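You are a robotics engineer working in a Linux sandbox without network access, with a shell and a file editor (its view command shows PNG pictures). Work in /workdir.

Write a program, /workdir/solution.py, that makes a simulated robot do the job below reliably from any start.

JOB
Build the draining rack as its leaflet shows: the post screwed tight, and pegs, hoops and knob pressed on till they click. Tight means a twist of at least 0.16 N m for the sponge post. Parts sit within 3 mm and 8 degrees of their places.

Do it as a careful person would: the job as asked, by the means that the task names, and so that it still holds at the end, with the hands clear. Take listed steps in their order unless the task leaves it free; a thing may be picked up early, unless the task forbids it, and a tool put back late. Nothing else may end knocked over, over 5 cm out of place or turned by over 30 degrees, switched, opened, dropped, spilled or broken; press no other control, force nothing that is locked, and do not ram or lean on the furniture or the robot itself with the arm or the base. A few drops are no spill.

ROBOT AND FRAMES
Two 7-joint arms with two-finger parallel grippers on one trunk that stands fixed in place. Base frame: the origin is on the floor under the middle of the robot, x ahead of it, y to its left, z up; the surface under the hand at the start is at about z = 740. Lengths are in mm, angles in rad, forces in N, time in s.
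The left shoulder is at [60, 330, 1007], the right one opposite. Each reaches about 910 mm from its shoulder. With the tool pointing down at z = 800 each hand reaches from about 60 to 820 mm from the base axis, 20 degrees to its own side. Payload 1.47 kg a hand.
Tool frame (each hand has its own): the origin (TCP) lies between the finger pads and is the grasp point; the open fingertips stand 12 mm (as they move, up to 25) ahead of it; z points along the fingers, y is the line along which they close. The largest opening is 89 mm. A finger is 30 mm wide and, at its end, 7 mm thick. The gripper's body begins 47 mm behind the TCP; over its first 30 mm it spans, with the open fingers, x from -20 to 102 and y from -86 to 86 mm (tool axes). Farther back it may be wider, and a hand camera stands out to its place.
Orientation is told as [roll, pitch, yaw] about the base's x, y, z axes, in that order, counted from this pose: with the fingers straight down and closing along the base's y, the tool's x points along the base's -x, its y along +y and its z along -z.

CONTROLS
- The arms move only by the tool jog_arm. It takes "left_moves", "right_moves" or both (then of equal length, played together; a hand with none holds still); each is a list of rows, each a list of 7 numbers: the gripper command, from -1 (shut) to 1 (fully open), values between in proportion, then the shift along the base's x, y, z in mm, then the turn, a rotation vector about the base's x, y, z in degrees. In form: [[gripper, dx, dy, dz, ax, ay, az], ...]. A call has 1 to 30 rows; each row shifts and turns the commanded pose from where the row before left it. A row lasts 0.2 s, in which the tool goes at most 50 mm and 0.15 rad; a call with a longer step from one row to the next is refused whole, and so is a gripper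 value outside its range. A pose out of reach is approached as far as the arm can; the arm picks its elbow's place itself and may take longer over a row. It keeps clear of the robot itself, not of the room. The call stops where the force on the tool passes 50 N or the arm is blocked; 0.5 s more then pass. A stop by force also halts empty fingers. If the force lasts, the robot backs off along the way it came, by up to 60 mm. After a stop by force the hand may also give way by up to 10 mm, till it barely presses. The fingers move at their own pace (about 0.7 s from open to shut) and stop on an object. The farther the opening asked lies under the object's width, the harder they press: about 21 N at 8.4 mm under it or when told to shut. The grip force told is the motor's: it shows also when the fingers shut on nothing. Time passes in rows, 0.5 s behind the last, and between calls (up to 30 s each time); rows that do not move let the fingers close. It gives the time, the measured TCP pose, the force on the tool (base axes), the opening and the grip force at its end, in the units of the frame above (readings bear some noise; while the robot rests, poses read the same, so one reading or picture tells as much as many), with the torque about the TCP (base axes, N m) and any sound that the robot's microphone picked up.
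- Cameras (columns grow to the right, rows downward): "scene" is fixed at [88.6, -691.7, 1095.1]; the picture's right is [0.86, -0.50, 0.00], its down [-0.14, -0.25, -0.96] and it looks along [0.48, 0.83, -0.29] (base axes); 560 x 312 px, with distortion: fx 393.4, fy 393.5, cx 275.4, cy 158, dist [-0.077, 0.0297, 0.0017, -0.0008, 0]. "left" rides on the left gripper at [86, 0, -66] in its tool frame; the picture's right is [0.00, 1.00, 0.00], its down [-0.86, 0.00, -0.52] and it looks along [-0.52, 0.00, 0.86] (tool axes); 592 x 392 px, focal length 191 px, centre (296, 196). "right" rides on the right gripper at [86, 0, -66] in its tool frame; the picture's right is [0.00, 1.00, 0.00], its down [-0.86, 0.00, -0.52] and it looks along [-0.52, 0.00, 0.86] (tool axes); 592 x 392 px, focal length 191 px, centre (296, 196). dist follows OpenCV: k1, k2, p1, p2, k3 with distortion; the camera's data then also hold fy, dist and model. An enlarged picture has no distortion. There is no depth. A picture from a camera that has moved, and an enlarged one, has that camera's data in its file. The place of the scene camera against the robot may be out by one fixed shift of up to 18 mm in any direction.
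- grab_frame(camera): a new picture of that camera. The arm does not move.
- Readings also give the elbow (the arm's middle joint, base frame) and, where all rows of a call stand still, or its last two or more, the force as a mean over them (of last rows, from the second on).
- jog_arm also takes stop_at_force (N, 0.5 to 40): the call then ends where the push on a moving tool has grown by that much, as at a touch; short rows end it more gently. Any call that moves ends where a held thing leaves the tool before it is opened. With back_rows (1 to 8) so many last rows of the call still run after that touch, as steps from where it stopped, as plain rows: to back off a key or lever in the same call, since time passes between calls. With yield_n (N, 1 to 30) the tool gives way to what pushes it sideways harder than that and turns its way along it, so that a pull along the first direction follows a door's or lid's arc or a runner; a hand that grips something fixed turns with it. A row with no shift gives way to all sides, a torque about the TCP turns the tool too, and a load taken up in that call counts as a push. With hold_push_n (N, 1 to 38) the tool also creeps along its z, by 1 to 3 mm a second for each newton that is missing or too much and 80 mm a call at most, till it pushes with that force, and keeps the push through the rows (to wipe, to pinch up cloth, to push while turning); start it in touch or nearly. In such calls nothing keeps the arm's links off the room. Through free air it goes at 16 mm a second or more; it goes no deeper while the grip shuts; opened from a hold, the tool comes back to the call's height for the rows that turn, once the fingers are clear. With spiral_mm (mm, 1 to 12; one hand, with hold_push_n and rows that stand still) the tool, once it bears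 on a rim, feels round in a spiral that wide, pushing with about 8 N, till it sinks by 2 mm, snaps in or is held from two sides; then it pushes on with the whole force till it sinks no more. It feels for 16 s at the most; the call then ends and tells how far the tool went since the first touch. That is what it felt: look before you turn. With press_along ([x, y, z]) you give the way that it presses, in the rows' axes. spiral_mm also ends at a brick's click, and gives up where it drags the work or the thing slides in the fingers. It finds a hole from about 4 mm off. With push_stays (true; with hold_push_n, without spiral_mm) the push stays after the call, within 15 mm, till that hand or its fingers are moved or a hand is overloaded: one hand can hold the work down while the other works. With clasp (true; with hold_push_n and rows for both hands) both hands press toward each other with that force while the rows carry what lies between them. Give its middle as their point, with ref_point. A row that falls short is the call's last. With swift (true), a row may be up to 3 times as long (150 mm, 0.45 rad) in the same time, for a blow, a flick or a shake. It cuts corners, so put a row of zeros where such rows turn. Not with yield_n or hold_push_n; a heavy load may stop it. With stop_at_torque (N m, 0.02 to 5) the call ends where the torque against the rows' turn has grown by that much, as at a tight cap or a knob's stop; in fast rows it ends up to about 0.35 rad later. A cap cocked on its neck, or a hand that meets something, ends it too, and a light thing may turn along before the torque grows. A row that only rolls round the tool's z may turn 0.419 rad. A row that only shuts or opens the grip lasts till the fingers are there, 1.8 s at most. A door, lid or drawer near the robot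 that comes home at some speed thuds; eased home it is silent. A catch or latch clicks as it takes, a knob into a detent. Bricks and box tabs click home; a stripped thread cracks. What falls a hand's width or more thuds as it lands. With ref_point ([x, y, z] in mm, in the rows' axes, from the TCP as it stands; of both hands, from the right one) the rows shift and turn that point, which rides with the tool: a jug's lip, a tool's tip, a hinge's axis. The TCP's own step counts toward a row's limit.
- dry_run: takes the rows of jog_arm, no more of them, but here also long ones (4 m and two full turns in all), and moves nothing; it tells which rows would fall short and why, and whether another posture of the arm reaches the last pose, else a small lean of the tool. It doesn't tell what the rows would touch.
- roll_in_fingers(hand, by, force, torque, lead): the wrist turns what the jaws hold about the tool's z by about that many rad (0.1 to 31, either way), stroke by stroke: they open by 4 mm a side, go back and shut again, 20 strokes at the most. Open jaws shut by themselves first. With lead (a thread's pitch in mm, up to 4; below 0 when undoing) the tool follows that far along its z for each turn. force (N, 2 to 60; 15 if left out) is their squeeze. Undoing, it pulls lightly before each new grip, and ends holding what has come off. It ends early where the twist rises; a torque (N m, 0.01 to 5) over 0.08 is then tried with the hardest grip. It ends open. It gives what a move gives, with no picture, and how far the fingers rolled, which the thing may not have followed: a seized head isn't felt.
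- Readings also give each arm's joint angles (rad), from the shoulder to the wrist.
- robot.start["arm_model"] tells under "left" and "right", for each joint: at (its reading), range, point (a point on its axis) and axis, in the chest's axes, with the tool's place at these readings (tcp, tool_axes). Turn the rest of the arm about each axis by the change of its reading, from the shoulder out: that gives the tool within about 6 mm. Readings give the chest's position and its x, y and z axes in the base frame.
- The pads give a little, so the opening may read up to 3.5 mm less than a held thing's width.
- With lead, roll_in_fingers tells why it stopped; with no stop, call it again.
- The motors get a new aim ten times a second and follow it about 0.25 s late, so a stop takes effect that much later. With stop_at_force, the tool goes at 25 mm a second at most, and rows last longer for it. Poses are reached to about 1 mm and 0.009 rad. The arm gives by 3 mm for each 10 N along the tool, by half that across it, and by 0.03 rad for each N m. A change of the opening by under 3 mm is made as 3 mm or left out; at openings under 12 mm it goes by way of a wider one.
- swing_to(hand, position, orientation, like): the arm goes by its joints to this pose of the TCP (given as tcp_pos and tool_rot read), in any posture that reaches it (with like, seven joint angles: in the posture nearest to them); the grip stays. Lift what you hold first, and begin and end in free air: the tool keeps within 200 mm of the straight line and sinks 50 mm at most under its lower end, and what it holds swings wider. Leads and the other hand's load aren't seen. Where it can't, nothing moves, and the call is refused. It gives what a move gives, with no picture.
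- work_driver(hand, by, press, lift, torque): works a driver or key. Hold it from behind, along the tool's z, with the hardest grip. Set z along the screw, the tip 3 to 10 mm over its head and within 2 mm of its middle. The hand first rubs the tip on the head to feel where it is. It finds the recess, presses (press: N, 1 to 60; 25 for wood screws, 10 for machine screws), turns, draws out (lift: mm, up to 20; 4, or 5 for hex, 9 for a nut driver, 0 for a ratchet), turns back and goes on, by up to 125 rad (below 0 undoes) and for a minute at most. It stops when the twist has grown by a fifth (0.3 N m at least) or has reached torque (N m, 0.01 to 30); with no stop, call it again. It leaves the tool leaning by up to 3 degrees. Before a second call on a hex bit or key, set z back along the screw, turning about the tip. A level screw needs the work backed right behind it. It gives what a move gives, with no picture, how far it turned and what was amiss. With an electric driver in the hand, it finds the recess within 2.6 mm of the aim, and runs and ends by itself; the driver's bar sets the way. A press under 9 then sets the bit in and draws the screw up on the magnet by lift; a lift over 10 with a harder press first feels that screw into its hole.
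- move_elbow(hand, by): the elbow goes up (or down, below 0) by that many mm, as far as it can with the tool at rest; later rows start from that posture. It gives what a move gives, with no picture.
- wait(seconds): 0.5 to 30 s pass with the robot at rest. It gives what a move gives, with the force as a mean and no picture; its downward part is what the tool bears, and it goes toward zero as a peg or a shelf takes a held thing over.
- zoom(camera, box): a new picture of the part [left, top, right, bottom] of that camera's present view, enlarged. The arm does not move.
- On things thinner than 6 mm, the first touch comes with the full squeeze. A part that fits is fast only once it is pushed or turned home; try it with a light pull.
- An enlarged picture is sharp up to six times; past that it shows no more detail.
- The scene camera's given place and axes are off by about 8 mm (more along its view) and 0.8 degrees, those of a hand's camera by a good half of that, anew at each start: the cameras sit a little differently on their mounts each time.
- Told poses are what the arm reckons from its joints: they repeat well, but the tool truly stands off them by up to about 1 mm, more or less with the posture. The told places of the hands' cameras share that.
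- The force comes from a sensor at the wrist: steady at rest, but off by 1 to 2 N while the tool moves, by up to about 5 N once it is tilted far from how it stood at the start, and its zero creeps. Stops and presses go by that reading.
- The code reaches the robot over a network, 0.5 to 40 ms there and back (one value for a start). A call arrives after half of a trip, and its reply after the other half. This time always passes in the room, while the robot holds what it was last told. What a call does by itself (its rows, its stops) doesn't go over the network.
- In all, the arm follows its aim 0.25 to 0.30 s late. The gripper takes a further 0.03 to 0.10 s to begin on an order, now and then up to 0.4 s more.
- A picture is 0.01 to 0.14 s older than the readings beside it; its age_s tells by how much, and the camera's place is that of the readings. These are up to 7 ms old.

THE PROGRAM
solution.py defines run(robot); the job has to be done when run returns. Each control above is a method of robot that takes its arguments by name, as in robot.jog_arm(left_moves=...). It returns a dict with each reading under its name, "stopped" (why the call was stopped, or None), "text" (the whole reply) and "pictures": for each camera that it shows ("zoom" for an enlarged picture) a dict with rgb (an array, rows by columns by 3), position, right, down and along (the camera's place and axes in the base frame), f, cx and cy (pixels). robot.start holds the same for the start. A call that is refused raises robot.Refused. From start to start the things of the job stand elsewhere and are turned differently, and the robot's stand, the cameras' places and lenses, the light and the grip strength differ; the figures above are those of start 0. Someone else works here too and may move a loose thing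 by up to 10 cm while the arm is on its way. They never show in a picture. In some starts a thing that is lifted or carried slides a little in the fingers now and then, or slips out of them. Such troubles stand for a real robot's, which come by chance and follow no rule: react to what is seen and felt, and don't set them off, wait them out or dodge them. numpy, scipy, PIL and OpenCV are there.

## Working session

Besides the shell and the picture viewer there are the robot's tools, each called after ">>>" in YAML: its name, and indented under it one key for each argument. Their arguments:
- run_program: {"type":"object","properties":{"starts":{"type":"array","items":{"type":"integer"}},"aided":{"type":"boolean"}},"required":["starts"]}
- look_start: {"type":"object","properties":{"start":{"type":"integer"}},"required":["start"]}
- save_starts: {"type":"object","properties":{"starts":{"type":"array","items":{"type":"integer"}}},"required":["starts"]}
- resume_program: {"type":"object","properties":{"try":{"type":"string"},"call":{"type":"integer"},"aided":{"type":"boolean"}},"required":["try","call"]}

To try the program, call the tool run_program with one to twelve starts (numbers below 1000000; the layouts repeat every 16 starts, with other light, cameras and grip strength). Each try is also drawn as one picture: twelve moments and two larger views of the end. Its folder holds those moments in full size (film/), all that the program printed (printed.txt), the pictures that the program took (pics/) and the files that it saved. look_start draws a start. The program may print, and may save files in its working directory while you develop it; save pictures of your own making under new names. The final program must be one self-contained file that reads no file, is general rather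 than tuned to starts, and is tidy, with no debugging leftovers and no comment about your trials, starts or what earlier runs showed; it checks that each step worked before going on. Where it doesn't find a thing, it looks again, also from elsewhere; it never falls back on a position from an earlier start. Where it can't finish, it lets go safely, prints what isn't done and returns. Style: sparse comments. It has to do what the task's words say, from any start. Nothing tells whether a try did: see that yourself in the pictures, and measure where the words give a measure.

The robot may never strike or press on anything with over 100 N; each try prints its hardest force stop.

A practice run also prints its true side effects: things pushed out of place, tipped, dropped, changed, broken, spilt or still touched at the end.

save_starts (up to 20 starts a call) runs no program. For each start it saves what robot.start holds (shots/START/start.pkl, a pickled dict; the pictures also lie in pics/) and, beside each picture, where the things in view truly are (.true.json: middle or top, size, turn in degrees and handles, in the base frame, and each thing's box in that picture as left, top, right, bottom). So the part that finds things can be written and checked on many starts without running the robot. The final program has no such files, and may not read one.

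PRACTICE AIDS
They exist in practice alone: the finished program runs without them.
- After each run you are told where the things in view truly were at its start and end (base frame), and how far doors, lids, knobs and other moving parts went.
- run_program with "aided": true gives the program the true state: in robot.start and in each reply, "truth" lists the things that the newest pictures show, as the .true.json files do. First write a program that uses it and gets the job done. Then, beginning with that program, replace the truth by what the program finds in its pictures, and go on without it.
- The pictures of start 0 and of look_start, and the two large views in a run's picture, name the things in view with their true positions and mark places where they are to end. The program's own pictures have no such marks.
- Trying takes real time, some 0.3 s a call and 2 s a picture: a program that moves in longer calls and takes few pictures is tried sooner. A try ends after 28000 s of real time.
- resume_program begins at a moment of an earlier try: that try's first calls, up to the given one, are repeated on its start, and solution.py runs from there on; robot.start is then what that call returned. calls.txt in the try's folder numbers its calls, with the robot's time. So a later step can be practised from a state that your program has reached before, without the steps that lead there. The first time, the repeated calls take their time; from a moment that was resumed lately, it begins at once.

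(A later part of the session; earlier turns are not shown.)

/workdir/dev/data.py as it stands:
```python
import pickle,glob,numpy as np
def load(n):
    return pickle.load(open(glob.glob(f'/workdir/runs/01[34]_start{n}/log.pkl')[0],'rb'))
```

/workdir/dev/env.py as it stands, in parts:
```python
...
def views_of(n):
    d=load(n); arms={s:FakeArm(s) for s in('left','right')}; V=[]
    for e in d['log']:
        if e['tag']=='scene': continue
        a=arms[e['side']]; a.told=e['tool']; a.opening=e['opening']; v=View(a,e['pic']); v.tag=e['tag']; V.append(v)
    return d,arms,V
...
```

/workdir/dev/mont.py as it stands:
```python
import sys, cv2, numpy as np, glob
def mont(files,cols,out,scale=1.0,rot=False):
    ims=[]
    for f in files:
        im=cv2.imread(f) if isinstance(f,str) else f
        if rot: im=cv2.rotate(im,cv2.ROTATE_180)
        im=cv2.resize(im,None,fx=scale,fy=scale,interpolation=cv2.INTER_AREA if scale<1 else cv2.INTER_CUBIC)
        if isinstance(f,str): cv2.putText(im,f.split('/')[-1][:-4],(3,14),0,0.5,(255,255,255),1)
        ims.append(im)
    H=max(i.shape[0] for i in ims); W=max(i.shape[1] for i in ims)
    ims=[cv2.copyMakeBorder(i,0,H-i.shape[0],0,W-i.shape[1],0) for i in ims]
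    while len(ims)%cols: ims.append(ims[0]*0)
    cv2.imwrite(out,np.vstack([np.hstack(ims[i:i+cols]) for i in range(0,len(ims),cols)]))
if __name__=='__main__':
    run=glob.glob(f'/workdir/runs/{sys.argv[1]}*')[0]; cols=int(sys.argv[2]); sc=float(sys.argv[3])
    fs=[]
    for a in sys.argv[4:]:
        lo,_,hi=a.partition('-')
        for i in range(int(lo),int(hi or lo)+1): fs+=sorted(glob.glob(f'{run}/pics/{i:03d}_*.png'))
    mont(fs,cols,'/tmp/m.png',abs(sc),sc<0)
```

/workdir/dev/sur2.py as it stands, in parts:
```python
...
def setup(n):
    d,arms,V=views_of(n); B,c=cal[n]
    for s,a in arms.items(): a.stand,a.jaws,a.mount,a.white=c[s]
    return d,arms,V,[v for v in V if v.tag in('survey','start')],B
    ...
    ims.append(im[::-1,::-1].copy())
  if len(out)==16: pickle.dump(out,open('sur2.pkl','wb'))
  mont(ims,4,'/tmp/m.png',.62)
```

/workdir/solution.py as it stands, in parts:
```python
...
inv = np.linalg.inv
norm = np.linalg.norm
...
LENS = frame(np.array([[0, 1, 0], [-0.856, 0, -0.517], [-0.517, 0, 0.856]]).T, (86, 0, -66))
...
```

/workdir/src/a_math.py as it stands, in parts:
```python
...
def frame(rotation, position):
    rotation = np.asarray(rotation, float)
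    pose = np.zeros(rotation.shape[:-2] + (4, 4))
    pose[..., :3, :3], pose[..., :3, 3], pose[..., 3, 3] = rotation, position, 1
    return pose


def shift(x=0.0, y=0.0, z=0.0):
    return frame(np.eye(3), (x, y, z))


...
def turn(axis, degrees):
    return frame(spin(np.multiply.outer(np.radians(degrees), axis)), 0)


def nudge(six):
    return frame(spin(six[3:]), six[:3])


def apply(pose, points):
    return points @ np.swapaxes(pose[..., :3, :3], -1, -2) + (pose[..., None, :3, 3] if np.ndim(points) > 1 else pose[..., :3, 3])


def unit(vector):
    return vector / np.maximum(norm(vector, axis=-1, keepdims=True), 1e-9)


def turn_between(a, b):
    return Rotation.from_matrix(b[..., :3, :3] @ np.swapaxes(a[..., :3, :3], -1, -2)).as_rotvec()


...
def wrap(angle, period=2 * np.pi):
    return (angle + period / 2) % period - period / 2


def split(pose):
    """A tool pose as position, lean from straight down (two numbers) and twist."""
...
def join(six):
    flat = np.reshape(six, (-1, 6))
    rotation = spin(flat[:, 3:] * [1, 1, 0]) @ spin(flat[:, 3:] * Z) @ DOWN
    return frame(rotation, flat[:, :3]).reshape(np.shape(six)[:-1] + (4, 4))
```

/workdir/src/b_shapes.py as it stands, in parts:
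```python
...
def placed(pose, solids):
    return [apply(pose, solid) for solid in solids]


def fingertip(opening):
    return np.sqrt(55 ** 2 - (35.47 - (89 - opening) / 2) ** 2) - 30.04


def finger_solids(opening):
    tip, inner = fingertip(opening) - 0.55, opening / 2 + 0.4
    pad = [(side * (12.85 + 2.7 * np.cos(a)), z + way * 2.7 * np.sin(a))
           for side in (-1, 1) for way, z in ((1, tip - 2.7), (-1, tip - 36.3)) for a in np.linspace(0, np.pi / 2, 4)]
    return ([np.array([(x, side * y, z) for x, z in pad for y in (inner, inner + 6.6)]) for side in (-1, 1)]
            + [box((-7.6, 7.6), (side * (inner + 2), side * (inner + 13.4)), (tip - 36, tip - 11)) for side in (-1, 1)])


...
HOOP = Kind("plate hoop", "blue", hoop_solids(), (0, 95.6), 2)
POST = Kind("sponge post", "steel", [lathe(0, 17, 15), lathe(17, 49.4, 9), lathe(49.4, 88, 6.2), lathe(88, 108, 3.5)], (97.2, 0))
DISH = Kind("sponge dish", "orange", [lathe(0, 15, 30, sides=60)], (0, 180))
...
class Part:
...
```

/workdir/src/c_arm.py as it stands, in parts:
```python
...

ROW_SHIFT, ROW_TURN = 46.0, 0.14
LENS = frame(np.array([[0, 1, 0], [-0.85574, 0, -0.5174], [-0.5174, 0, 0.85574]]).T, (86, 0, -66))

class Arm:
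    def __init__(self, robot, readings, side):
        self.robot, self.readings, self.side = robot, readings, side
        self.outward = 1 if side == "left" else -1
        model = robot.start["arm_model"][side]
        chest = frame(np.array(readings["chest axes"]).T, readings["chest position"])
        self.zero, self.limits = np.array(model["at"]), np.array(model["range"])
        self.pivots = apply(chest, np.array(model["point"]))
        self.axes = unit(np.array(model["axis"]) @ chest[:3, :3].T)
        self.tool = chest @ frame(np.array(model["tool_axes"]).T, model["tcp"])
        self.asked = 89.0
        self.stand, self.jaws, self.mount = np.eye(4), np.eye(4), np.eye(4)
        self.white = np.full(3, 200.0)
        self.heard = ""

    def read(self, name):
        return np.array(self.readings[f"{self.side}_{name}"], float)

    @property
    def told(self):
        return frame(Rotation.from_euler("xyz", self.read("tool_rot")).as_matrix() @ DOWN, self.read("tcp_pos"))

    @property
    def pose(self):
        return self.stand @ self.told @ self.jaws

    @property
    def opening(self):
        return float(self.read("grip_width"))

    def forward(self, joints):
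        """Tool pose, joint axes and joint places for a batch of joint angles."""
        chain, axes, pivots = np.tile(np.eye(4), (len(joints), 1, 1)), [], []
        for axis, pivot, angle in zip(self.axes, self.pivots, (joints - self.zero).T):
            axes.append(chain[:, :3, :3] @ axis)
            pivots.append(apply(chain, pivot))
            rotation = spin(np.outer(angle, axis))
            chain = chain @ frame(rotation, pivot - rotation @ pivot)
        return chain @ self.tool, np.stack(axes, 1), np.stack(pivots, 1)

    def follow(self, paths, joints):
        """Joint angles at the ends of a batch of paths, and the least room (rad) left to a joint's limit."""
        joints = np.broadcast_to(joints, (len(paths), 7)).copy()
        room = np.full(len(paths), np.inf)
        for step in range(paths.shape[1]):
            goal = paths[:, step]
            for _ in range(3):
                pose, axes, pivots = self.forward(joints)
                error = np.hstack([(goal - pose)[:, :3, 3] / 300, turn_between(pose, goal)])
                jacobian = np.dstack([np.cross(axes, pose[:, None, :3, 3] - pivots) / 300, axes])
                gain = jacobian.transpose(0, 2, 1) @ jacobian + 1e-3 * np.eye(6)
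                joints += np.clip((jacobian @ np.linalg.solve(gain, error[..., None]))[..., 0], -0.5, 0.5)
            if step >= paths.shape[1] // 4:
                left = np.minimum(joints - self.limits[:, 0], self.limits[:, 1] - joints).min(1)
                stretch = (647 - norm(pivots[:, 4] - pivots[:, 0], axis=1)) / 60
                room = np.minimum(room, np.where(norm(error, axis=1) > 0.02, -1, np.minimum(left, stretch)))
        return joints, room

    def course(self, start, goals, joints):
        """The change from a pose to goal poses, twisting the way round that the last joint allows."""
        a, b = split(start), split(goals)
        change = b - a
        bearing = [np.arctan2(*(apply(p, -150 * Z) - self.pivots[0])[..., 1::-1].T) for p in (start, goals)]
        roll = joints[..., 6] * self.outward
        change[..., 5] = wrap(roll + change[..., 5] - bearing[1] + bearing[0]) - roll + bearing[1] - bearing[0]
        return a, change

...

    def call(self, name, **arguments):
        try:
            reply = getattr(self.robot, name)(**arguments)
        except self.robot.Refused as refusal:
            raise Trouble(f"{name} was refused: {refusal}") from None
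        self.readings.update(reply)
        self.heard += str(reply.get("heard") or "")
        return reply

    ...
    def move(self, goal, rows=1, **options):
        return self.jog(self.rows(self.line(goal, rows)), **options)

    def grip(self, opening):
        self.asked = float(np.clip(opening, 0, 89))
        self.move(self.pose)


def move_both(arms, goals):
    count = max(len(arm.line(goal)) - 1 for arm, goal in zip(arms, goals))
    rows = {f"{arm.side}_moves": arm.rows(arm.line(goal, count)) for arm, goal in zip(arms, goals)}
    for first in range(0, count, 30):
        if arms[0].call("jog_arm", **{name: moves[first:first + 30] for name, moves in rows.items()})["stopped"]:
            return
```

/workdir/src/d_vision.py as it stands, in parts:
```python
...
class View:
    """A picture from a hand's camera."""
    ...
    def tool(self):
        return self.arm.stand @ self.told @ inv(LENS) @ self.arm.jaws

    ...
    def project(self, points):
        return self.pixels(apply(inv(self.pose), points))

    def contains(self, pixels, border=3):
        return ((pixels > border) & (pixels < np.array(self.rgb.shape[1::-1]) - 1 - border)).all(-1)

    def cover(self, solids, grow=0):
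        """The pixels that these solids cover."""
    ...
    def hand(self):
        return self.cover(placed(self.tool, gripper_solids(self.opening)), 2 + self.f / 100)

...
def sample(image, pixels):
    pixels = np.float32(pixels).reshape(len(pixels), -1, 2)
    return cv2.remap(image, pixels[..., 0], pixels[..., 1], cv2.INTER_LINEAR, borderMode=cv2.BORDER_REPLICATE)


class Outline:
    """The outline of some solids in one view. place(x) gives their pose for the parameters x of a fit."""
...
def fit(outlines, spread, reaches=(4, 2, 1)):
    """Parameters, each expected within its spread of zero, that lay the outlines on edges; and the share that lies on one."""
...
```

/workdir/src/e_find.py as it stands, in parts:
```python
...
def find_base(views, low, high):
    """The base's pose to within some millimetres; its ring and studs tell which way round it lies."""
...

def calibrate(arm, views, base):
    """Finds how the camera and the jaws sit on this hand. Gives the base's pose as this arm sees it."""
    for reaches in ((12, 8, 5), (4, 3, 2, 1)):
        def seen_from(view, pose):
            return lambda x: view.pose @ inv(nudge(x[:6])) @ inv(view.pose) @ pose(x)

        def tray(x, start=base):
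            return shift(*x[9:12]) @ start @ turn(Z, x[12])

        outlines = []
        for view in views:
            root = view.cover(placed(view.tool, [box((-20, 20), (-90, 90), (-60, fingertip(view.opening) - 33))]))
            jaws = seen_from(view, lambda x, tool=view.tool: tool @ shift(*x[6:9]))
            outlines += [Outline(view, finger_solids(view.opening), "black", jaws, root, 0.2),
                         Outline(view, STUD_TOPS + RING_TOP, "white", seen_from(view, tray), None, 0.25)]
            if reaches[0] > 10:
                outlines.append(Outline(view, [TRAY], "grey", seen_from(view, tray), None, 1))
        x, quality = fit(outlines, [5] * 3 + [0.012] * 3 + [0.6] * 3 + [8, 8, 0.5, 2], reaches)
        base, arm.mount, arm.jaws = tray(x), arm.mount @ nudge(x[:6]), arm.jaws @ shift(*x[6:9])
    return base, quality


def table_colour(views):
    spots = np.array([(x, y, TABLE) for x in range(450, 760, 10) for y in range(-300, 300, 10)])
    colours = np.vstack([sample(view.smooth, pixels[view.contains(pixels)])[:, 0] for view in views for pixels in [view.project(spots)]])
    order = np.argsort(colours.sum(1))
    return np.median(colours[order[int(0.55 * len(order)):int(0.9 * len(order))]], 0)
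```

```bash
cd /workdir/dev; python3 - <<'E'
from env import *
for n in (16,25):
    d,arms,V=views_of(n)
    for side in ('left','right'):
      for e,v in zip([e for e in d['log'] if e['tag']!='scene'],V):
        if e['side']!=side: continue
        T=v.told@inv(LENS); D=inv(e['tool'])@T
        print(n,side,e['tag'].ljust(7),'tool',D[:3,3],turn_between(np.eye(4),D)*1000,'base',T[:3,3]-e['tool'][:3,3],turn_between(e['tool'],T)*1000, np.degrees(split(e['tool'])[3:]).round())
E
cat ../runs/013_start16/pics/000_left.json; cat ../start0/pics/000_left.json;  cat ../runs/013_start16/pics/003_left.json; cat ../runs/013_start16/pics/010_zoom.json
```

```text
16 left start   tool [ 0.41 -0.85  0.31] [-1.71  0.12 -0.43] base [-0.41 -0.85 -0.31] [1.71 0.12 0.43] [ 0. -0.  0.]
16 left survey  tool [0.18 1.26 0.21] [ 2.66  0.17 -0.21] base [ 0.22 -1.26 -0.18] [ 2.58 -0.16  0.67] [   0.  -10. -180.]
16 left survey  tool [0.2  1.18 0.59] [ 0.42  0.54 -0.3 ] base [ 0.39 -1.19 -0.48] [ 0.29 -0.54  0.43] [ -0. -20. 180.]
16 left survey  tool [-0.06  1.21  0.49] [ 1.39 -1.57  0.96] base [ 0.12 -1.2  -0.48] [ 1.63  1.57 -0.43] [   0.  -20. -180.]
16 left fingers tool [-0.06  1.29  0.49] [ 1.41 -1.58  1.14] base [ 0.12 -1.29 -0.48] [ 1.71  1.58 -0.59] [   0.  -20. -180.]
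16 left survey  tool [0.32 0.92 0.4 ] [ 2.73 -0.03  0.52] base [ 0.38 -0.92 -0.34] [ 2.78  0.02 -0.03] [ -0. -10. 180.]
16 left calib   tool [0.28 0.88 0.61] [ 1.46 -0.02 -0.52] base [ 0.43 -0.88 -0.52] [1.28 0.02 0.88] [  0. -15. 180.]
16 left calib   tool [-0.54  0.3   0.2 ] [ 0.3   1.38 -0.16] base [ 0.11 -0.55 -0.34] [ 1.3  -0.39  0.42] [  15.  -15. -115.]
16 left calib   tool [ 0.35 -0.98  0.32] [-0.69  0.13 -1.08] base [-0.59 -0.86 -0.31] [ 0.7  -0.05  1.08] [ -0.   0. -15.]
16 left calib   tool [ 1.43 -0.06  0.58] [-0.09 -0.38  0.43] base [-0.06 -1.53 -0.19] [ 0.38 -0.05 -0.44] [-15.   0.  85.]
16 right start   tool [2.11 1.16 0.11] [-1.19  0.12  0.21] base [-2.11  1.16 -0.11] [ 1.19  0.12 -0.21] [ 0. -0.  0.]
16 right survey  tool [-1.53 -1.1  -0.46] [ 1.49  0.44 -1.13] base [-1.58  1.11  0.2 ] [ 1.27 -0.44  1.37] [ -0. -10. 180.]
16 right survey  tool [-1.47 -1.06 -0.37] [1.71 0.78 0.29] base [-1.52  1.05 -0.17] [ 1.71 -0.78  0.32] [  -0.  -20. -180.]
16 right survey  tool [-1.34 -0.78 -0.57] [-0.84  1.88  1.44] base [-1.46  0.77  0.08] [-0.29 -1.87 -1.65] [   0.  -20. -180.]
16 right fingers tool [-1.25 -0.68 -0.53] [-0.97  1.89  1.6 ] base [-1.36  0.68  0.08] [-0.36 -1.88 -1.84] [   0.  -20. -180.]
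16 right survey  tool [-1.71 -0.63  0.17] [ 2.2  -1.41 -0.12] base [-1.65  0.63 -0.47] [2.14 1.41 0.51] [  -0.  -10. -180.]
16 right calib   tool [-1.63 -0.83  0.18] [ 0.57 -0.18 -0.81] base [-1.53  0.84 -0.58] [0.35 0.17 0.92] [  0. -14. 180.]
16 right calib   tool [-1.31  0.97 -0.82] [-0.63 -1.61  0.14] base [-1.57  0.92  0.18] [ 1.24  1.22 -0.15] [-16. -15. 115.]
16 right calib   tool [1.6  1.53 0.02] [-1.32 -0.5   0.16] base [-1.94  1.07 -0.03] [ 1.4  -0.14 -0.15] [ 0. -0. 15.]
16 right calib   tool [ 1.21 -1.53  0.49] [0.13 1.92 0.57] base [-1.63  1.15 -0.2 ] [ 1.9   0.43 -0.47] [ 15.  -0. -85.]
25 left start   tool [ 0.17 -1.24  0.12] [1.42 0.59 0.51] base [-0.17 -1.24 -0.12] [-1.42  0.59 -0.51] [0. 0. 0.]
25 left survey  tool [0.86 0.79 0.43] [-0.48  0.41  1.17] base [ 0.92 -0.79 -0.27] [-0.27 -0.42 -1.24] [  -0.  -10. -180.]
25 left survey  tool [0.96 1.24 0.73] [-0.62  0.86 -0.43] base [ 1.15 -1.24 -0.36] [-0.73 -0.86  0.19] [  0. -20. 180.]
25 left survey  tool [0.76 1.06 0.6 ] [-0.26 -0.05 -1.21] base [ 0.92 -1.06 -0.3 ] [-0.66  0.06  1.05] [ -0. -20. 180.]
25 left fingers tool [0.76 1.05 0.6 ] [-0.21 -0.05 -1.2 ] base [ 0.92 -1.06 -0.3 ] [-0.61  0.06  1.05] [ -0. -20. 180.]
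25 left survey  tool [0.71 1.2  0.11] [-0.1   0.3  -0.47] base [ 0.73 -1.19  0.01] [-0.18 -0.31  0.45] [   0.  -10. -180.]
25 left calib   tool [0.81 1.12 0.46] [-1.52 -0.19 -0.01] base [ 0.91 -1.11 -0.25] [-1.47  0.18 -0.37] [   0.  -15. -180.]
25 left calib   tool [-0.29  0.93 -0.01] [-0.09 -1.27  0.07] base [ 0.71 -0.66  0.03] [-1.14  0.5  -0.26] [  15.  -16. -115.]
25 left calib   tool [-0.33 -0.75  0.36] [ 0.68  0.79 -0.71] base [ 0.12 -0.81 -0.35] [-0.45  0.95  0.71] [ -0.   0. -15.]
25 left calib   tool [ 1.02 -0.78  0.88] [ 1.25 -0.6  -0.21] base [ 0.69 -1.27 -0.57] [ 0.49 -1.2   0.53] [-15.   0.  85.]
25 right start   tool [ 2.53  0.06 -0.15] [ 1.13  0.53 -0.38] base [-2.53  0.06  0.15] [-1.13  0.53  0.38] [ 0. -0.  0.]
25 right survey  tool [-1.31 -0.09 -0.57] [-0.33  0.02 -0.5 ] base [-1.39  0.09  0.33] [-0.41 -0.02  0.44] [  -0.  -10. -180.]
25 right survey  tool [-1.38  0.25 -0.94] [-1.51  1.27  1.54] base [-1.61 -0.25  0.41] [-0.89 -1.26 -1.96] [   0.  -20. -180.]
25 right survey  tool [-1.56  0.26 -0.88] [-0.35  1.05 -0.08] base [-1.77 -0.25  0.29] [-0.36 -1.05 -0.04] [ -0. -20. 180.]
25 right fingers tool [-1.56  0.26 -0.88] [-0.35  1.05 -0.08] base [-1.77 -0.25  0.29] [-0.36 -1.05 -0.04] [ -0. -20. 180.]
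25 right survey  tool [-1.3   0.12 -0.22] [-1.02  0.44 -0.12] base [-1.32 -0.13 -0.02] [-1.03 -0.44 -0.07] [  -0.  -10. -180.]
25 right calib   tool [-1.38  0.17 -0.72] [-2.33 -0.07 -0.2 ] base [-1.52 -0.17  0.35] [-2.3   0.08 -0.4 ] [  0. -15. 180.]
25 right calib   tool [ 0.9   1.96 -0.02] [-0.05  0.74  0.23] base [-2.02 -0.71  0.21] [-0.73  0.05 -0.25] [-15.   0.  85.]
25 right calib   tool [ 2.26  1.11 -0.17] [ 1.03 -0.48 -0.68] base [-2.39 -0.73  0.38] [-0.39 -0.85  0.93] [-15.   0.  45.]
25 right calib   tool [ 0.21 -1.82 -0.16] [-0.43 -1.3  -0.07] base [-1.83  0.    0.18] [-1.26 -0.54 -0.07] [ 15.   0. -85.]
{"position": [366.9, 326.9, 1127.4], "right": [-0.0004, 1.0, 0.0017], "down": [0.8558, -0.0005, 0.5173], "along": [0.5173, 0.0017, -0.8558], "f": 191.3, "cx": 296.0, "cy": 196.0, "age_s": 0.126}{"position": [333.5, 328.6, 1073.7], "right": [-0.0005, 1.0, -0.0002], "down": [0.856, 0.0004, 0.517], "along": [0.517, 0.0001, -0.856], "f": 191.3, "cx": 296.0, "cy": 196.0, "age_s": 0.047}{"position": [494.2, 109.2, 1078.3], "right": [0.0028, -1.0, -0.0055], "down": [-0.9328, -0.0046, 0.3603], "along": [-0.3604, 0.0042, -0.9328], "f": 191.3, "cx": 296.0, "cy": 196.0, "age_s": 0.124}{"position": [688.4, 339.5, 1091.4], "right": [0.0037, -1.0, -0.0036], "down": [-0.9805, -0.0043, 0.1961], "along": [-0.1961, 0.0028, -0.9805], "f": 403.2, "cx": 296.0, "cy": 12.6, "age_s": 0.123}
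```

```bash
cd /workdir/dev; cat > top1.py <<'E'
from sur2 import *
ims=[]; P=pickle.load(open('sur2.pkl','rb'))
for n in range(16,32):
    d,arms,V,S,B=setup(n)
    gx,gy=np.meshgrid(np.arange(300,1000,2.5),np.arange(-560,560,2.5),indexing='ij'); pts=np.stack([gx,gy,gx*0+748],-1)
    best=np.full(gx.shape,-1.); im=np.zeros(gx.shape+(3,))
    for v in S:
        px=v.project(pts); w=-unit(pts-v.pose[:3,3])[...,2]*v.contains(px)*(sample(v.hand(),px)==0)
        c=sample(v.smooth,px)/v.arm.white*190; im[w>best]=c[w>best]; best=np.maximum(best,w)
    im=np.uint8(np.clip(im,0,255))[...,::-1].copy()
    for name,pose in P[n][0]:
        if name in('sponge post','knob'):
            m=Part(POST if 'post' in name else KNOB,pose).middle; cv2.circle(im,(int((m[1]+560)/2.5),int((m[0]-300)/2.5)),26 if 'post' in name else 9,(255,0,255))
    im=im[::-1,::-1].copy(); cv2.putText(im,f'{n} {B[0,3]:.0f} {B[1,3]:.0f}',(3,14),0,.5,(0,0,255),1); ims.append(im)
mont(ims,4,'/tmp/m.png',1)
E
python3 top1.py
```

```text
(no output)
```

View /tmp/m.png

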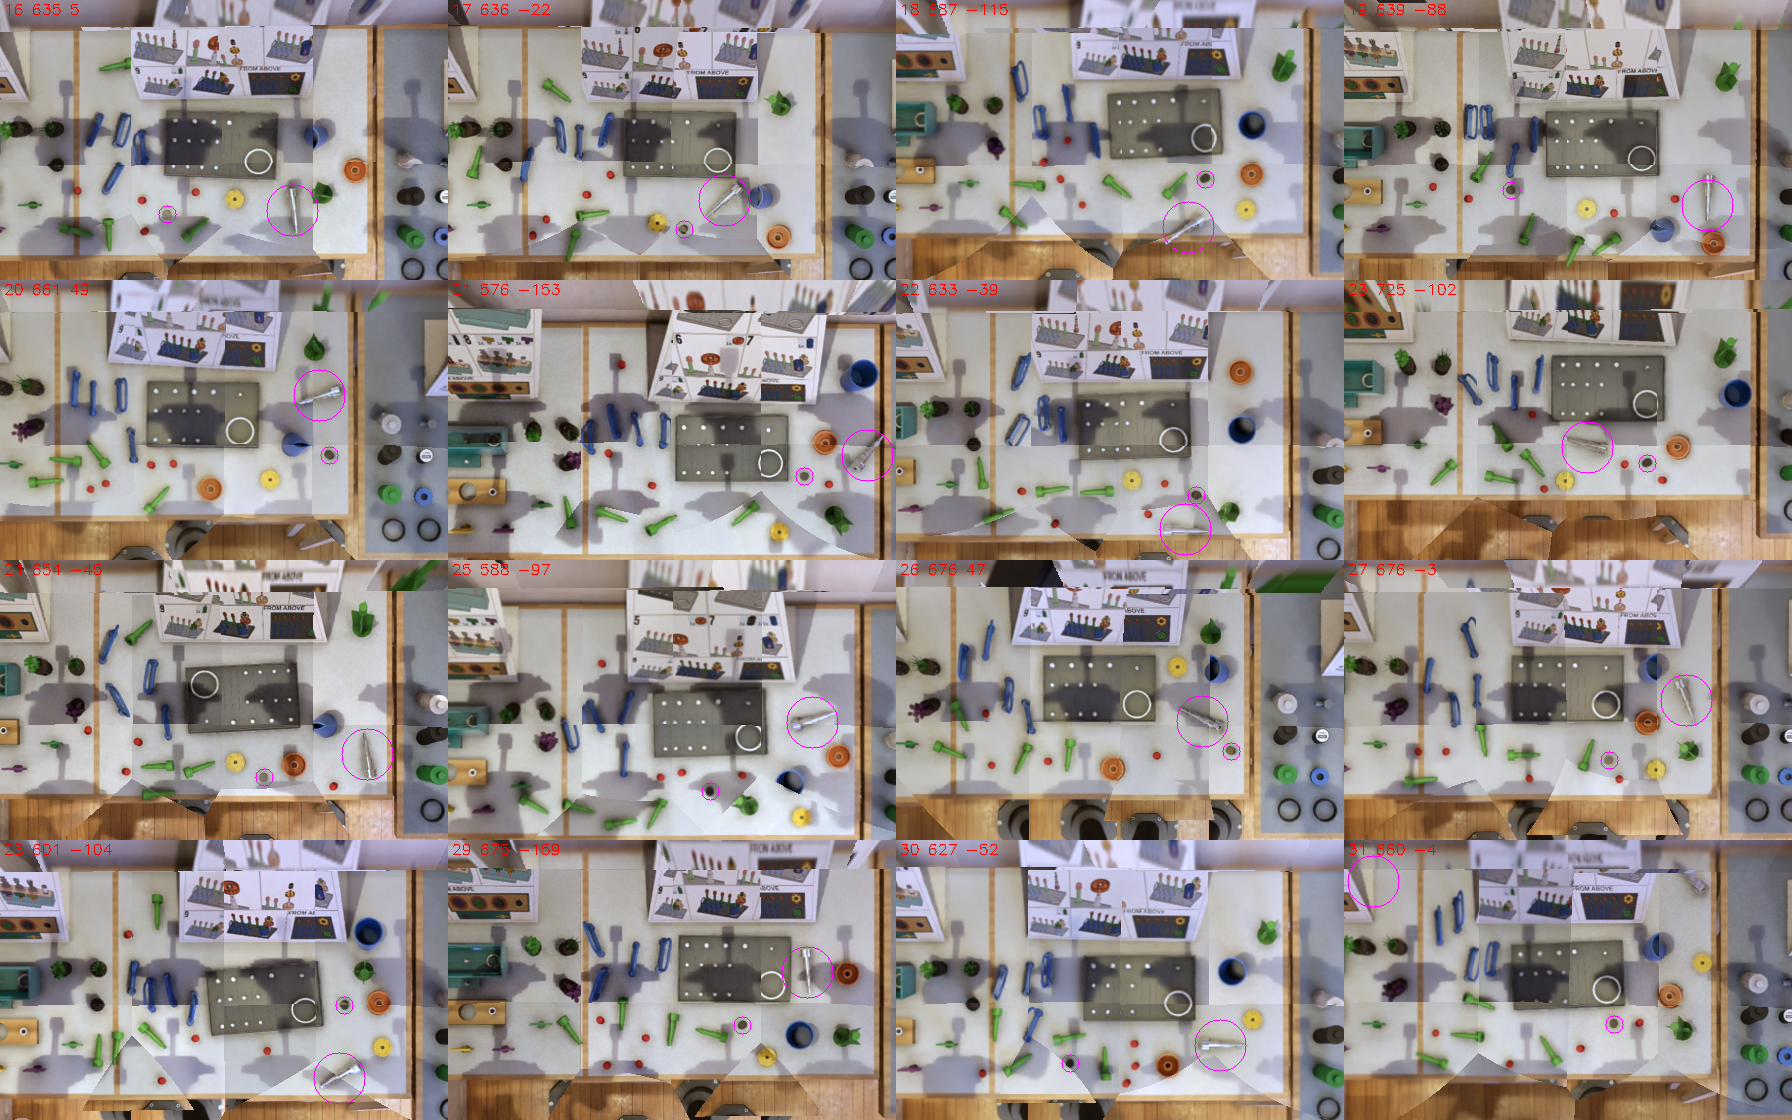

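```bash
cd /workdir; python3 - <<'E'
def sub(path, old, new, n=1):
    s=open(path).read(); assert s.count(old)>=1,(path,old); open(path,'w').write(s.replace(old,new))
c='src/c_arm.py'
sub(c,"ROW_SHIFT, ROW_TURN = 46.0, 0.14","ROW_SHIFT, ROW_TURN, ROW_ROLL = 46.0, 0.14, 0.4\nSTRETCH = 647.0")
sub(c,"""        self.asked = 89.0
        self.stand, self.jaws, self.mount = np.eye(4), np.eye(4), np.eye(4)
""","""        self.asked = 89.0
        self.lens = robot.start["pictures"][side]
        self.stand, self.mount, self.drift = np.eye(4), np.eye(4), np.eye(4)
""")
sub(c,"""        return self.stand @ self.told @ self.jaws
""","""        told = self.told
        return self.stand @ frame(self.drift[:3, :3] @ told[:3, :3], self.drift[:3, 3] + told[:3, 3])
""")
sub(c,"""    def forward(self, joints):""","""    @property
    def roll(self):
        return self.read("joint angles")[6] * self.outward

    def wrist(self, poses):
        flange, along = apply(poses, -247 * Z), poses[..., :3, 2]
        inward = self.pivots[0] - flange
        return flange + 76 * unit(inward - along * np.sum(inward * along, -1, keepdims=True))

    def forward(self, joints):""")
sub(c,"stretch = (647 -","stretch = (STRETCH -")
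s=open(c).read()
a=s.index("    def course("); b=s.index("    def call(")
s=s[:a]+'''    def course(self, goals):
        """Where the tool is and its change to some goal poses, twisting the way round that the last joint allows."""
        start = split(self.pose)
        change = split(goals) - start
        bearings = [np.arctan2(*(apply(pose, -150 * Z) - self.pivots[0])[..., 1::-1].T) for pose in (self.pose, goals)]
        roll = self.roll + bearings[0] - bearings[1]
        change[..., 5] = wrap(roll + change[..., 5]) - roll
        return start, change

    def strain(self, goals):
        """A cost for coming down on each goal from above; infinite where the joints don't allow it."""
        start, change = self.course(shift(z=110) @ goals)
        paths = join(start + change[:, None] * np.linspace(0, 1, 9)[1:, None])
        joints, _ = self.follow(paths[:, :-1], self.read("joint angles"))
        _, room = self.follow(np.stack([paths[:, -1], shift(z=55) @ goals, goals], 1), joints)
        return np.where(room > 0.08, 3 * np.maximum(0.4 - room, 0) + 0.06 * abs(change[:, 5]), np.inf)

    def line(self, goal, rows=1):
        start, change = self.course(goal)
        return join(start + change * np.linspace(0, 1, max(rows, int(duration(change)) + 1) + 1)[:, None])

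    def rows(self, path):
        steps = np.hstack([np.diff(path[:, :3, 3], axis=0), np.degrees(turn_between(path[:-1], path[1:]))])
        return [[self.asked / 44.5 - 1, *step] for step in steps.tolist()]

    def rolls(self, to):
        """Rows that only roll the wrist, until its last joint stands at this angle."""
        count = int(abs(to - self.roll) / ROW_ROLL) + 1
        return self.rows(self.pose @ turn(Z, np.degrees(np.linspace(0, self.roll - to, count + 1))))

'''+s[b:]
s=s.replace('''            if step >= paths.shape[1] // 4:
                left = np.minimum(joints - self.limits[:, 0], self.limits[:, 1] - joints).min(1)
                stretch = (STRETCH - norm(pivots[:, 4] - pivots[:, 0], axis=1)) / 60
                room = np.minimum(room, np.where(norm(error, axis=1) > 0.02, -1, np.minimum(left, stretch)))
''','''            left = np.minimum(joints - self.limits[:, 0], self.limits[:, 1] - joints).min(1)
            stretch = (STRETCH - norm(pivots[:, 4] - pivots[:, 0], axis=1)) / 60
            room = np.minimum(room, np.where(norm(error, axis=1) > 0.02, -1, np.minimum(left, stretch)))
''')
s=s.replace('''class Arm:''','''def duration(change):
    """How many rows a change of position, lean and twist takes."""
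    return np.maximum(norm(change[..., :3], axis=-1) / ROW_SHIFT, 1.1 * norm(change[..., 3:], axis=-1) / ROW_TURN)


class Arm:''')
s=s.replace('''        self.move(self.pose)
''','''        self.move(self.pose)

    def lower(self, by, force, step=2.0):
        """Goes straight down until the push has grown by this force; tells whether it has."""
        return bool(self.move(shift(z=-by) @ self.pose, int(by / step) + 1, stop_at_force=force))

    def look(self, points=None, margin=0):
        """A picture from this hand; given some points, an enlarged one of them and of what lies within a margin of them."""
        if points is None:
            view = View(self, self.call("grab_frame", camera=self.side)["pictures"][self.side])
        else:
            seen, size = apply(inv(self.pose @ LENS @ self.mount), points), np.array(self.lens["rgb"].shape[1::-1])
            scale = self.lens["f"] / np.maximum(seen[:, 2:], 40)
            low, high = ((seen[:, :2] - margin) * scale).min(0), ((seen[:, :2] + margin) * scale).max(0)
            half = size / 2 * np.clip(((high - low) / size).max(), 0.3, 1)
            centre = np.clip((low + high + size) / 2, half, size - half)
            view = View(self, self.call("zoom", camera=self.side, box=np.r_[centre - half, centre + half].tolist())["pictures"]["zoom"])
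        tool, told = view.told @ inv(LENS), self.told
        self.drift = frame(tool[:3, :3] @ told[:3, :3].T, (tool - told)[:3, 3])
        return view
''')
open(c,'w').write(s)
sub('src/d_vision.py'," @ inv(LENS) @ self.arm.jaws"," @ inv(LENS)")
e='src/e_find.py'
s=open(e).read()
a=s.index("def calibrate("); b=s.index("def table_colour")
s=s[:a]+'''def calibrate(arm, views, base):
    """Finds how the camera sits on this hand, from the fingers and the base. Gives the base's pose as this arm sees it."""
    def seen_from(view, pose):
        return lambda x: view.pose @ inv(nudge(x[:6])) @ inv(view.pose) @ pose(x)

    def tray(x):
        return shift(*x[6:9]) @ base @ turn(Z, x[9])

    for reaches in ((12, 8, 5), (4, 3, 2, 1)):
        outlines = []
        for view in views:
            root = view.cover(placed(view.tool, [box((-20, 20), (-90, 90), (-60, fingertip(view.opening) - 33))]))
            outlines += [Outline(view, finger_solids(view.opening), "black", seen_from(view, lambda x, tool=view.tool: tool), root, 0.2),
                         Outline(view, STUD_TOPS + RING_TOP, "white", seen_from(view, tray), None, 0.25)]
            if reaches[0] > 10:
                outlines.append(Outline(view, [TRAY], "grey", seen_from(view, tray), None, 1))
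        x, _ = fit(outlines, [5] * 3 + [0.012] * 3 + [8, 8, 0.5, 2], reaches)
        base, arm.mount = tray(x), arm.mount @ nudge(x[:6])
    return base


'''+s[b:]
open(e,'w').write(s)
E
cd dev; cat > sur1.py <<'E'
from env import *
ref=pickle.load(open('cal1.pkl','rb'))
def prep(n,verbose=True):
    d,arms,V=views_of(n); t0=time.time()
    S=[v for v in V if v.tag in('survey','start')]
    for a in arms.values(): a.white=table_colour([v for v in S if v.arm is a and v.tag=='survey'])
    q,B=find_base(S,(450,-300),(850,250)); t1=time.time()
    s=f'{n} {q:.2f}'; bs={}
    for a in arms.values():
        bs[a]=calibrate(a,[v for v in S if v.arm is a],B); e=[]
        for v in V:
            if v.tag=='calib' and v.arm is a:
                x,_=fit([Outline(v,STUD_TOPS+RING_TOP,'white',lambda x:shift(*x[:3])@bs[a]@nudge(np.r_[0,0,0,x[3:]]),error=.03)],[3,3,3,.01,.01,.01],(3,2,1)); e.append(x[:3])
        s+=f' | {np.abs(e).max(0)}'
    mid=np.mean([b[:3,3] for b in bs.values()],0)*[1,1,0]+[0,0,740]
    for a in arms.values(): a.stand=shift(*(mid-bs[a][:3,3])); s+=f' {a.stand[:3,3]}'
    B=frame(bs[a][:3,:3],mid)
    if verbose: print(s)
    return d,arms,V,S,B
if __name__=='__main__':
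    out={}
    for n in range(16,32):
        d,arms,V,S,B=prep(n); out[n]=(B,{s:(a.stand,a.jaws,a.mount,a.white) for s,a in arms.items()})
    pickle.dump(out,open('sur1.pkl','wb'))
E
python3 sur1.py; grep -v "^\[{" ../runs/010_start0/printed.txt | cut -c1-190 | tail -22;  grep -v "^\[{" ../runs/009_start0/printed.txt | cut -c1-190 | tail -12
```

```text
16 0.60 | [0.29 0.69 0.94] | [0.35 0.53 1.73] [-0.98  0.64  0.65] [ 0.98 -0.64  0.18]
17 0.48 | [0.3  0.91 1.28] | [0.12 0.29 0.62] [-1.21 -0.73  0.27] [ 1.21  0.73 -0.03]
18 0.73 | [0.73 0.86 1.82] | [0.66 0.98 0.98] [ 0.37 -0.83  0.35] [-0.37  0.83 -0.11]
19 0.69 | [0.26 0.33 1.74] | [0.45 0.76 0.78] [1.6  1.19 0.03] [-1.6  -1.19  0.12]
20 0.62 | [0.5  1.2  1.47] | [1.03 0.72 0.46] [-1.98 -0.56  0.75] [ 1.98  0.56 -0.  ]
21 0.69 | [0.67 1.15 0.7 ] | [0.35 0.17 0.7 ] [-0.4  -0.59  0.18] [0.4  0.59 0.11]
22 0.65 | [0.93 0.27 1.26] | [0.58 0.44 1.43] [-1.81 -0.34 -0.12] [1.81 0.34 0.29]
23 0.70 | [0.33 1.01 1.27] | [0.58 0.81 0.88] [0.01 0.74 0.15] [-0.01 -0.74 -0.  ]
24 0.69 | [1.22 0.97 1.54] | [0.62 0.9  0.73] [ 0.63  0.78 -0.02] [-0.63 -0.78  0.42]
25 0.55 | [1.99 0.95 2.57] | [0.49 0.43 1.21] [-0.77  0.68  0.06] [ 0.77 -0.68  0.09]
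26 0.59 | [0.47 0.33 1.55] | [0.31 0.66 0.31] [-0.26 -1.32  0.27] [0.26 1.32 0.21]
27 0.60 | [0.32 0.56 1.96] | [0.87 0.49 0.53] [-0.99  0.08  0.02] [ 0.99 -0.08  0.05]
28 0.58 | [0.96 0.53 0.77] | [0.77 0.21 0.84] [ 0.14  0.65 -0.01] [-0.14 -0.65 -0.12]
29 0.62 | [0.74 1.09 0.53] | [0.56 0.38 0.7 ] [-1.26  0.98  0.19] [ 1.26 -0.98  0.05]
30 0.61 | [0.34 0.57 1.59] | [0.43 1.01 1.26] [ 0.76 -0.23  0.46] [-0.76  0.23  0.01]
31 0.68 | [1.01 0.64 1.06] | [0.48 0.64 1.81] [-1.02  1.16  0.34] [ 1.02 -1.16 -0.29]
spiral t 46.9 [682.1, -92.2, 835.5] F [0.6, -0.6, 0.5] M [0.02, 0.06, 0.0] w 12.7 21.0 ['the right tool went since the first touch: [-3.6, -3.0, -7.0]', 'stopped in row 10 (right hand): it s
turn t 48.3 [682.2, -92.1, 835.2] F [-2.3, -2.0, 4.7] M [0.03, 0.09, 0.03] w 12.7 21.0 []
[0.0, 0.002, -1.742] -0.988
turn t 49.6 [682.1, -92.2, 835.0] F [-1.0, -1.4, 3.3] M [0.12, 0.06, 0.02] w 12.7 20.8 []
[-0.002, -0.005, 3.14] 0.311
turn t 51.0 [681.9, -92.3, 834.6] F [-1.9, -1.0, 4.5] M [-0.03, 0.1, 0.05] w 12.7 21.2 []
[0.0, -0.002, 1.745] 1.607
roll t 87.9 [681.8, -92.4, 832.7] F [0.2, 0.0, 0.2] M [0.01, 0.02, 0.0] w 20.0 0.0 ['fingers rolled: 9.006', 'strokes: 4']
[0.0, -0.008, 2.166] None
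roll t 126.1 [682.1, -92.4, 830.5] F [0.1, 0.0, 0.0] M [0.0, 0.03, 0.01] w 20.0 0.0 ['fingers rolled: 9.006', 'strokes: 5']
[-0.009, -0.014, 2.582] None
roll t 152.0 [682.0, -93.5, 830.2] F [0.2, 0.1, 0.2] M [-0.01, 0.04, 0.01] w 20.0 0.1 ['fingers rolled: 3.211', 'strokes: 4', 'stopped: it turns too hard, or the strokes slip, at about 0.15 
[0.004, -0.019, 1.941] it turns too hard, or the strokes slip, at about 0.15 N m
shut t 8.9 [484.1, -174.4, 774.3] F [-0.7, 1.2, 2.2] M [-0.21, 0.07, -0.12] w 17.7 21.1 []
stand t 21.2 [498.8, -137.5, 783.0] F [-2.3, 1.6, 4.9] M [-0.31, 0.44, -0.34] w 17.7 20.8 ["stopped in row 8 (right hand): the force on the tool changed by as much as was asked; the commande
open t 22.3 [498.8, -137.5, 783.0] F [-2.4, 2.1, 4.5] M [-0.34, 0.43, -0.38] w 44.7 0.0 []
shut t 33.9 [520.5, -130.1, 818.5] F [0.0, -0.1, 0.0] M [0.02, 0.01, 0.01] w 12.7 20.7 []
hover t 41.0 [684.9, -89.4, 847.9] F [-0.2, -0.1, -0.7] M [0.01, -0.03, 0.01] w 12.7 21.4 []
post t 42.7 [685.3, -89.2, 842.7] F [0.1, 0.0, 0.1] M [-0.02, 0.01, 0.01] w 12.7 20.5 ["stopped in row 6 (right hand): the force on the tool changed by as much as was asked; the commanded po
roll t 63.9 [684.7, -87.5, 838.9] F [0.0, 0.1, 0.0] M [-0.02, 0.0, 0.01] w 0.0 17.5 ['fingers rolled: 5.411', 'strokes: 2', 'stopped: the grip shut on nothing']
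[0.0, 0.007, -2.614] the grip shut on nothing
roll t 66.0 [684.7, -87.5, 838.9] F [-0.1, 0.1, 0.1] M [-0.02, -0.02, 0.01] w 0.0 17.0 ['fingers rolled: 0.0', 'strokes: 0', 'stopped: the jaws are shut, and hold nothing']
[0.0, 0.007, -2.614] the jaws are shut, and hold nothing
roll t 68.0 [684.7, -87.5, 838.9] F [-0.1, 0.2, 0.1] M [-0.03, -0.02, 0.0] w 0.0 16.8 ['fingers rolled: 0.0', 'strokes: 0', 'stopped: the jaws are shut, and hold nothing']
[0.0, 0.007, -2.614] the jaws are shut, and hold nothing
```

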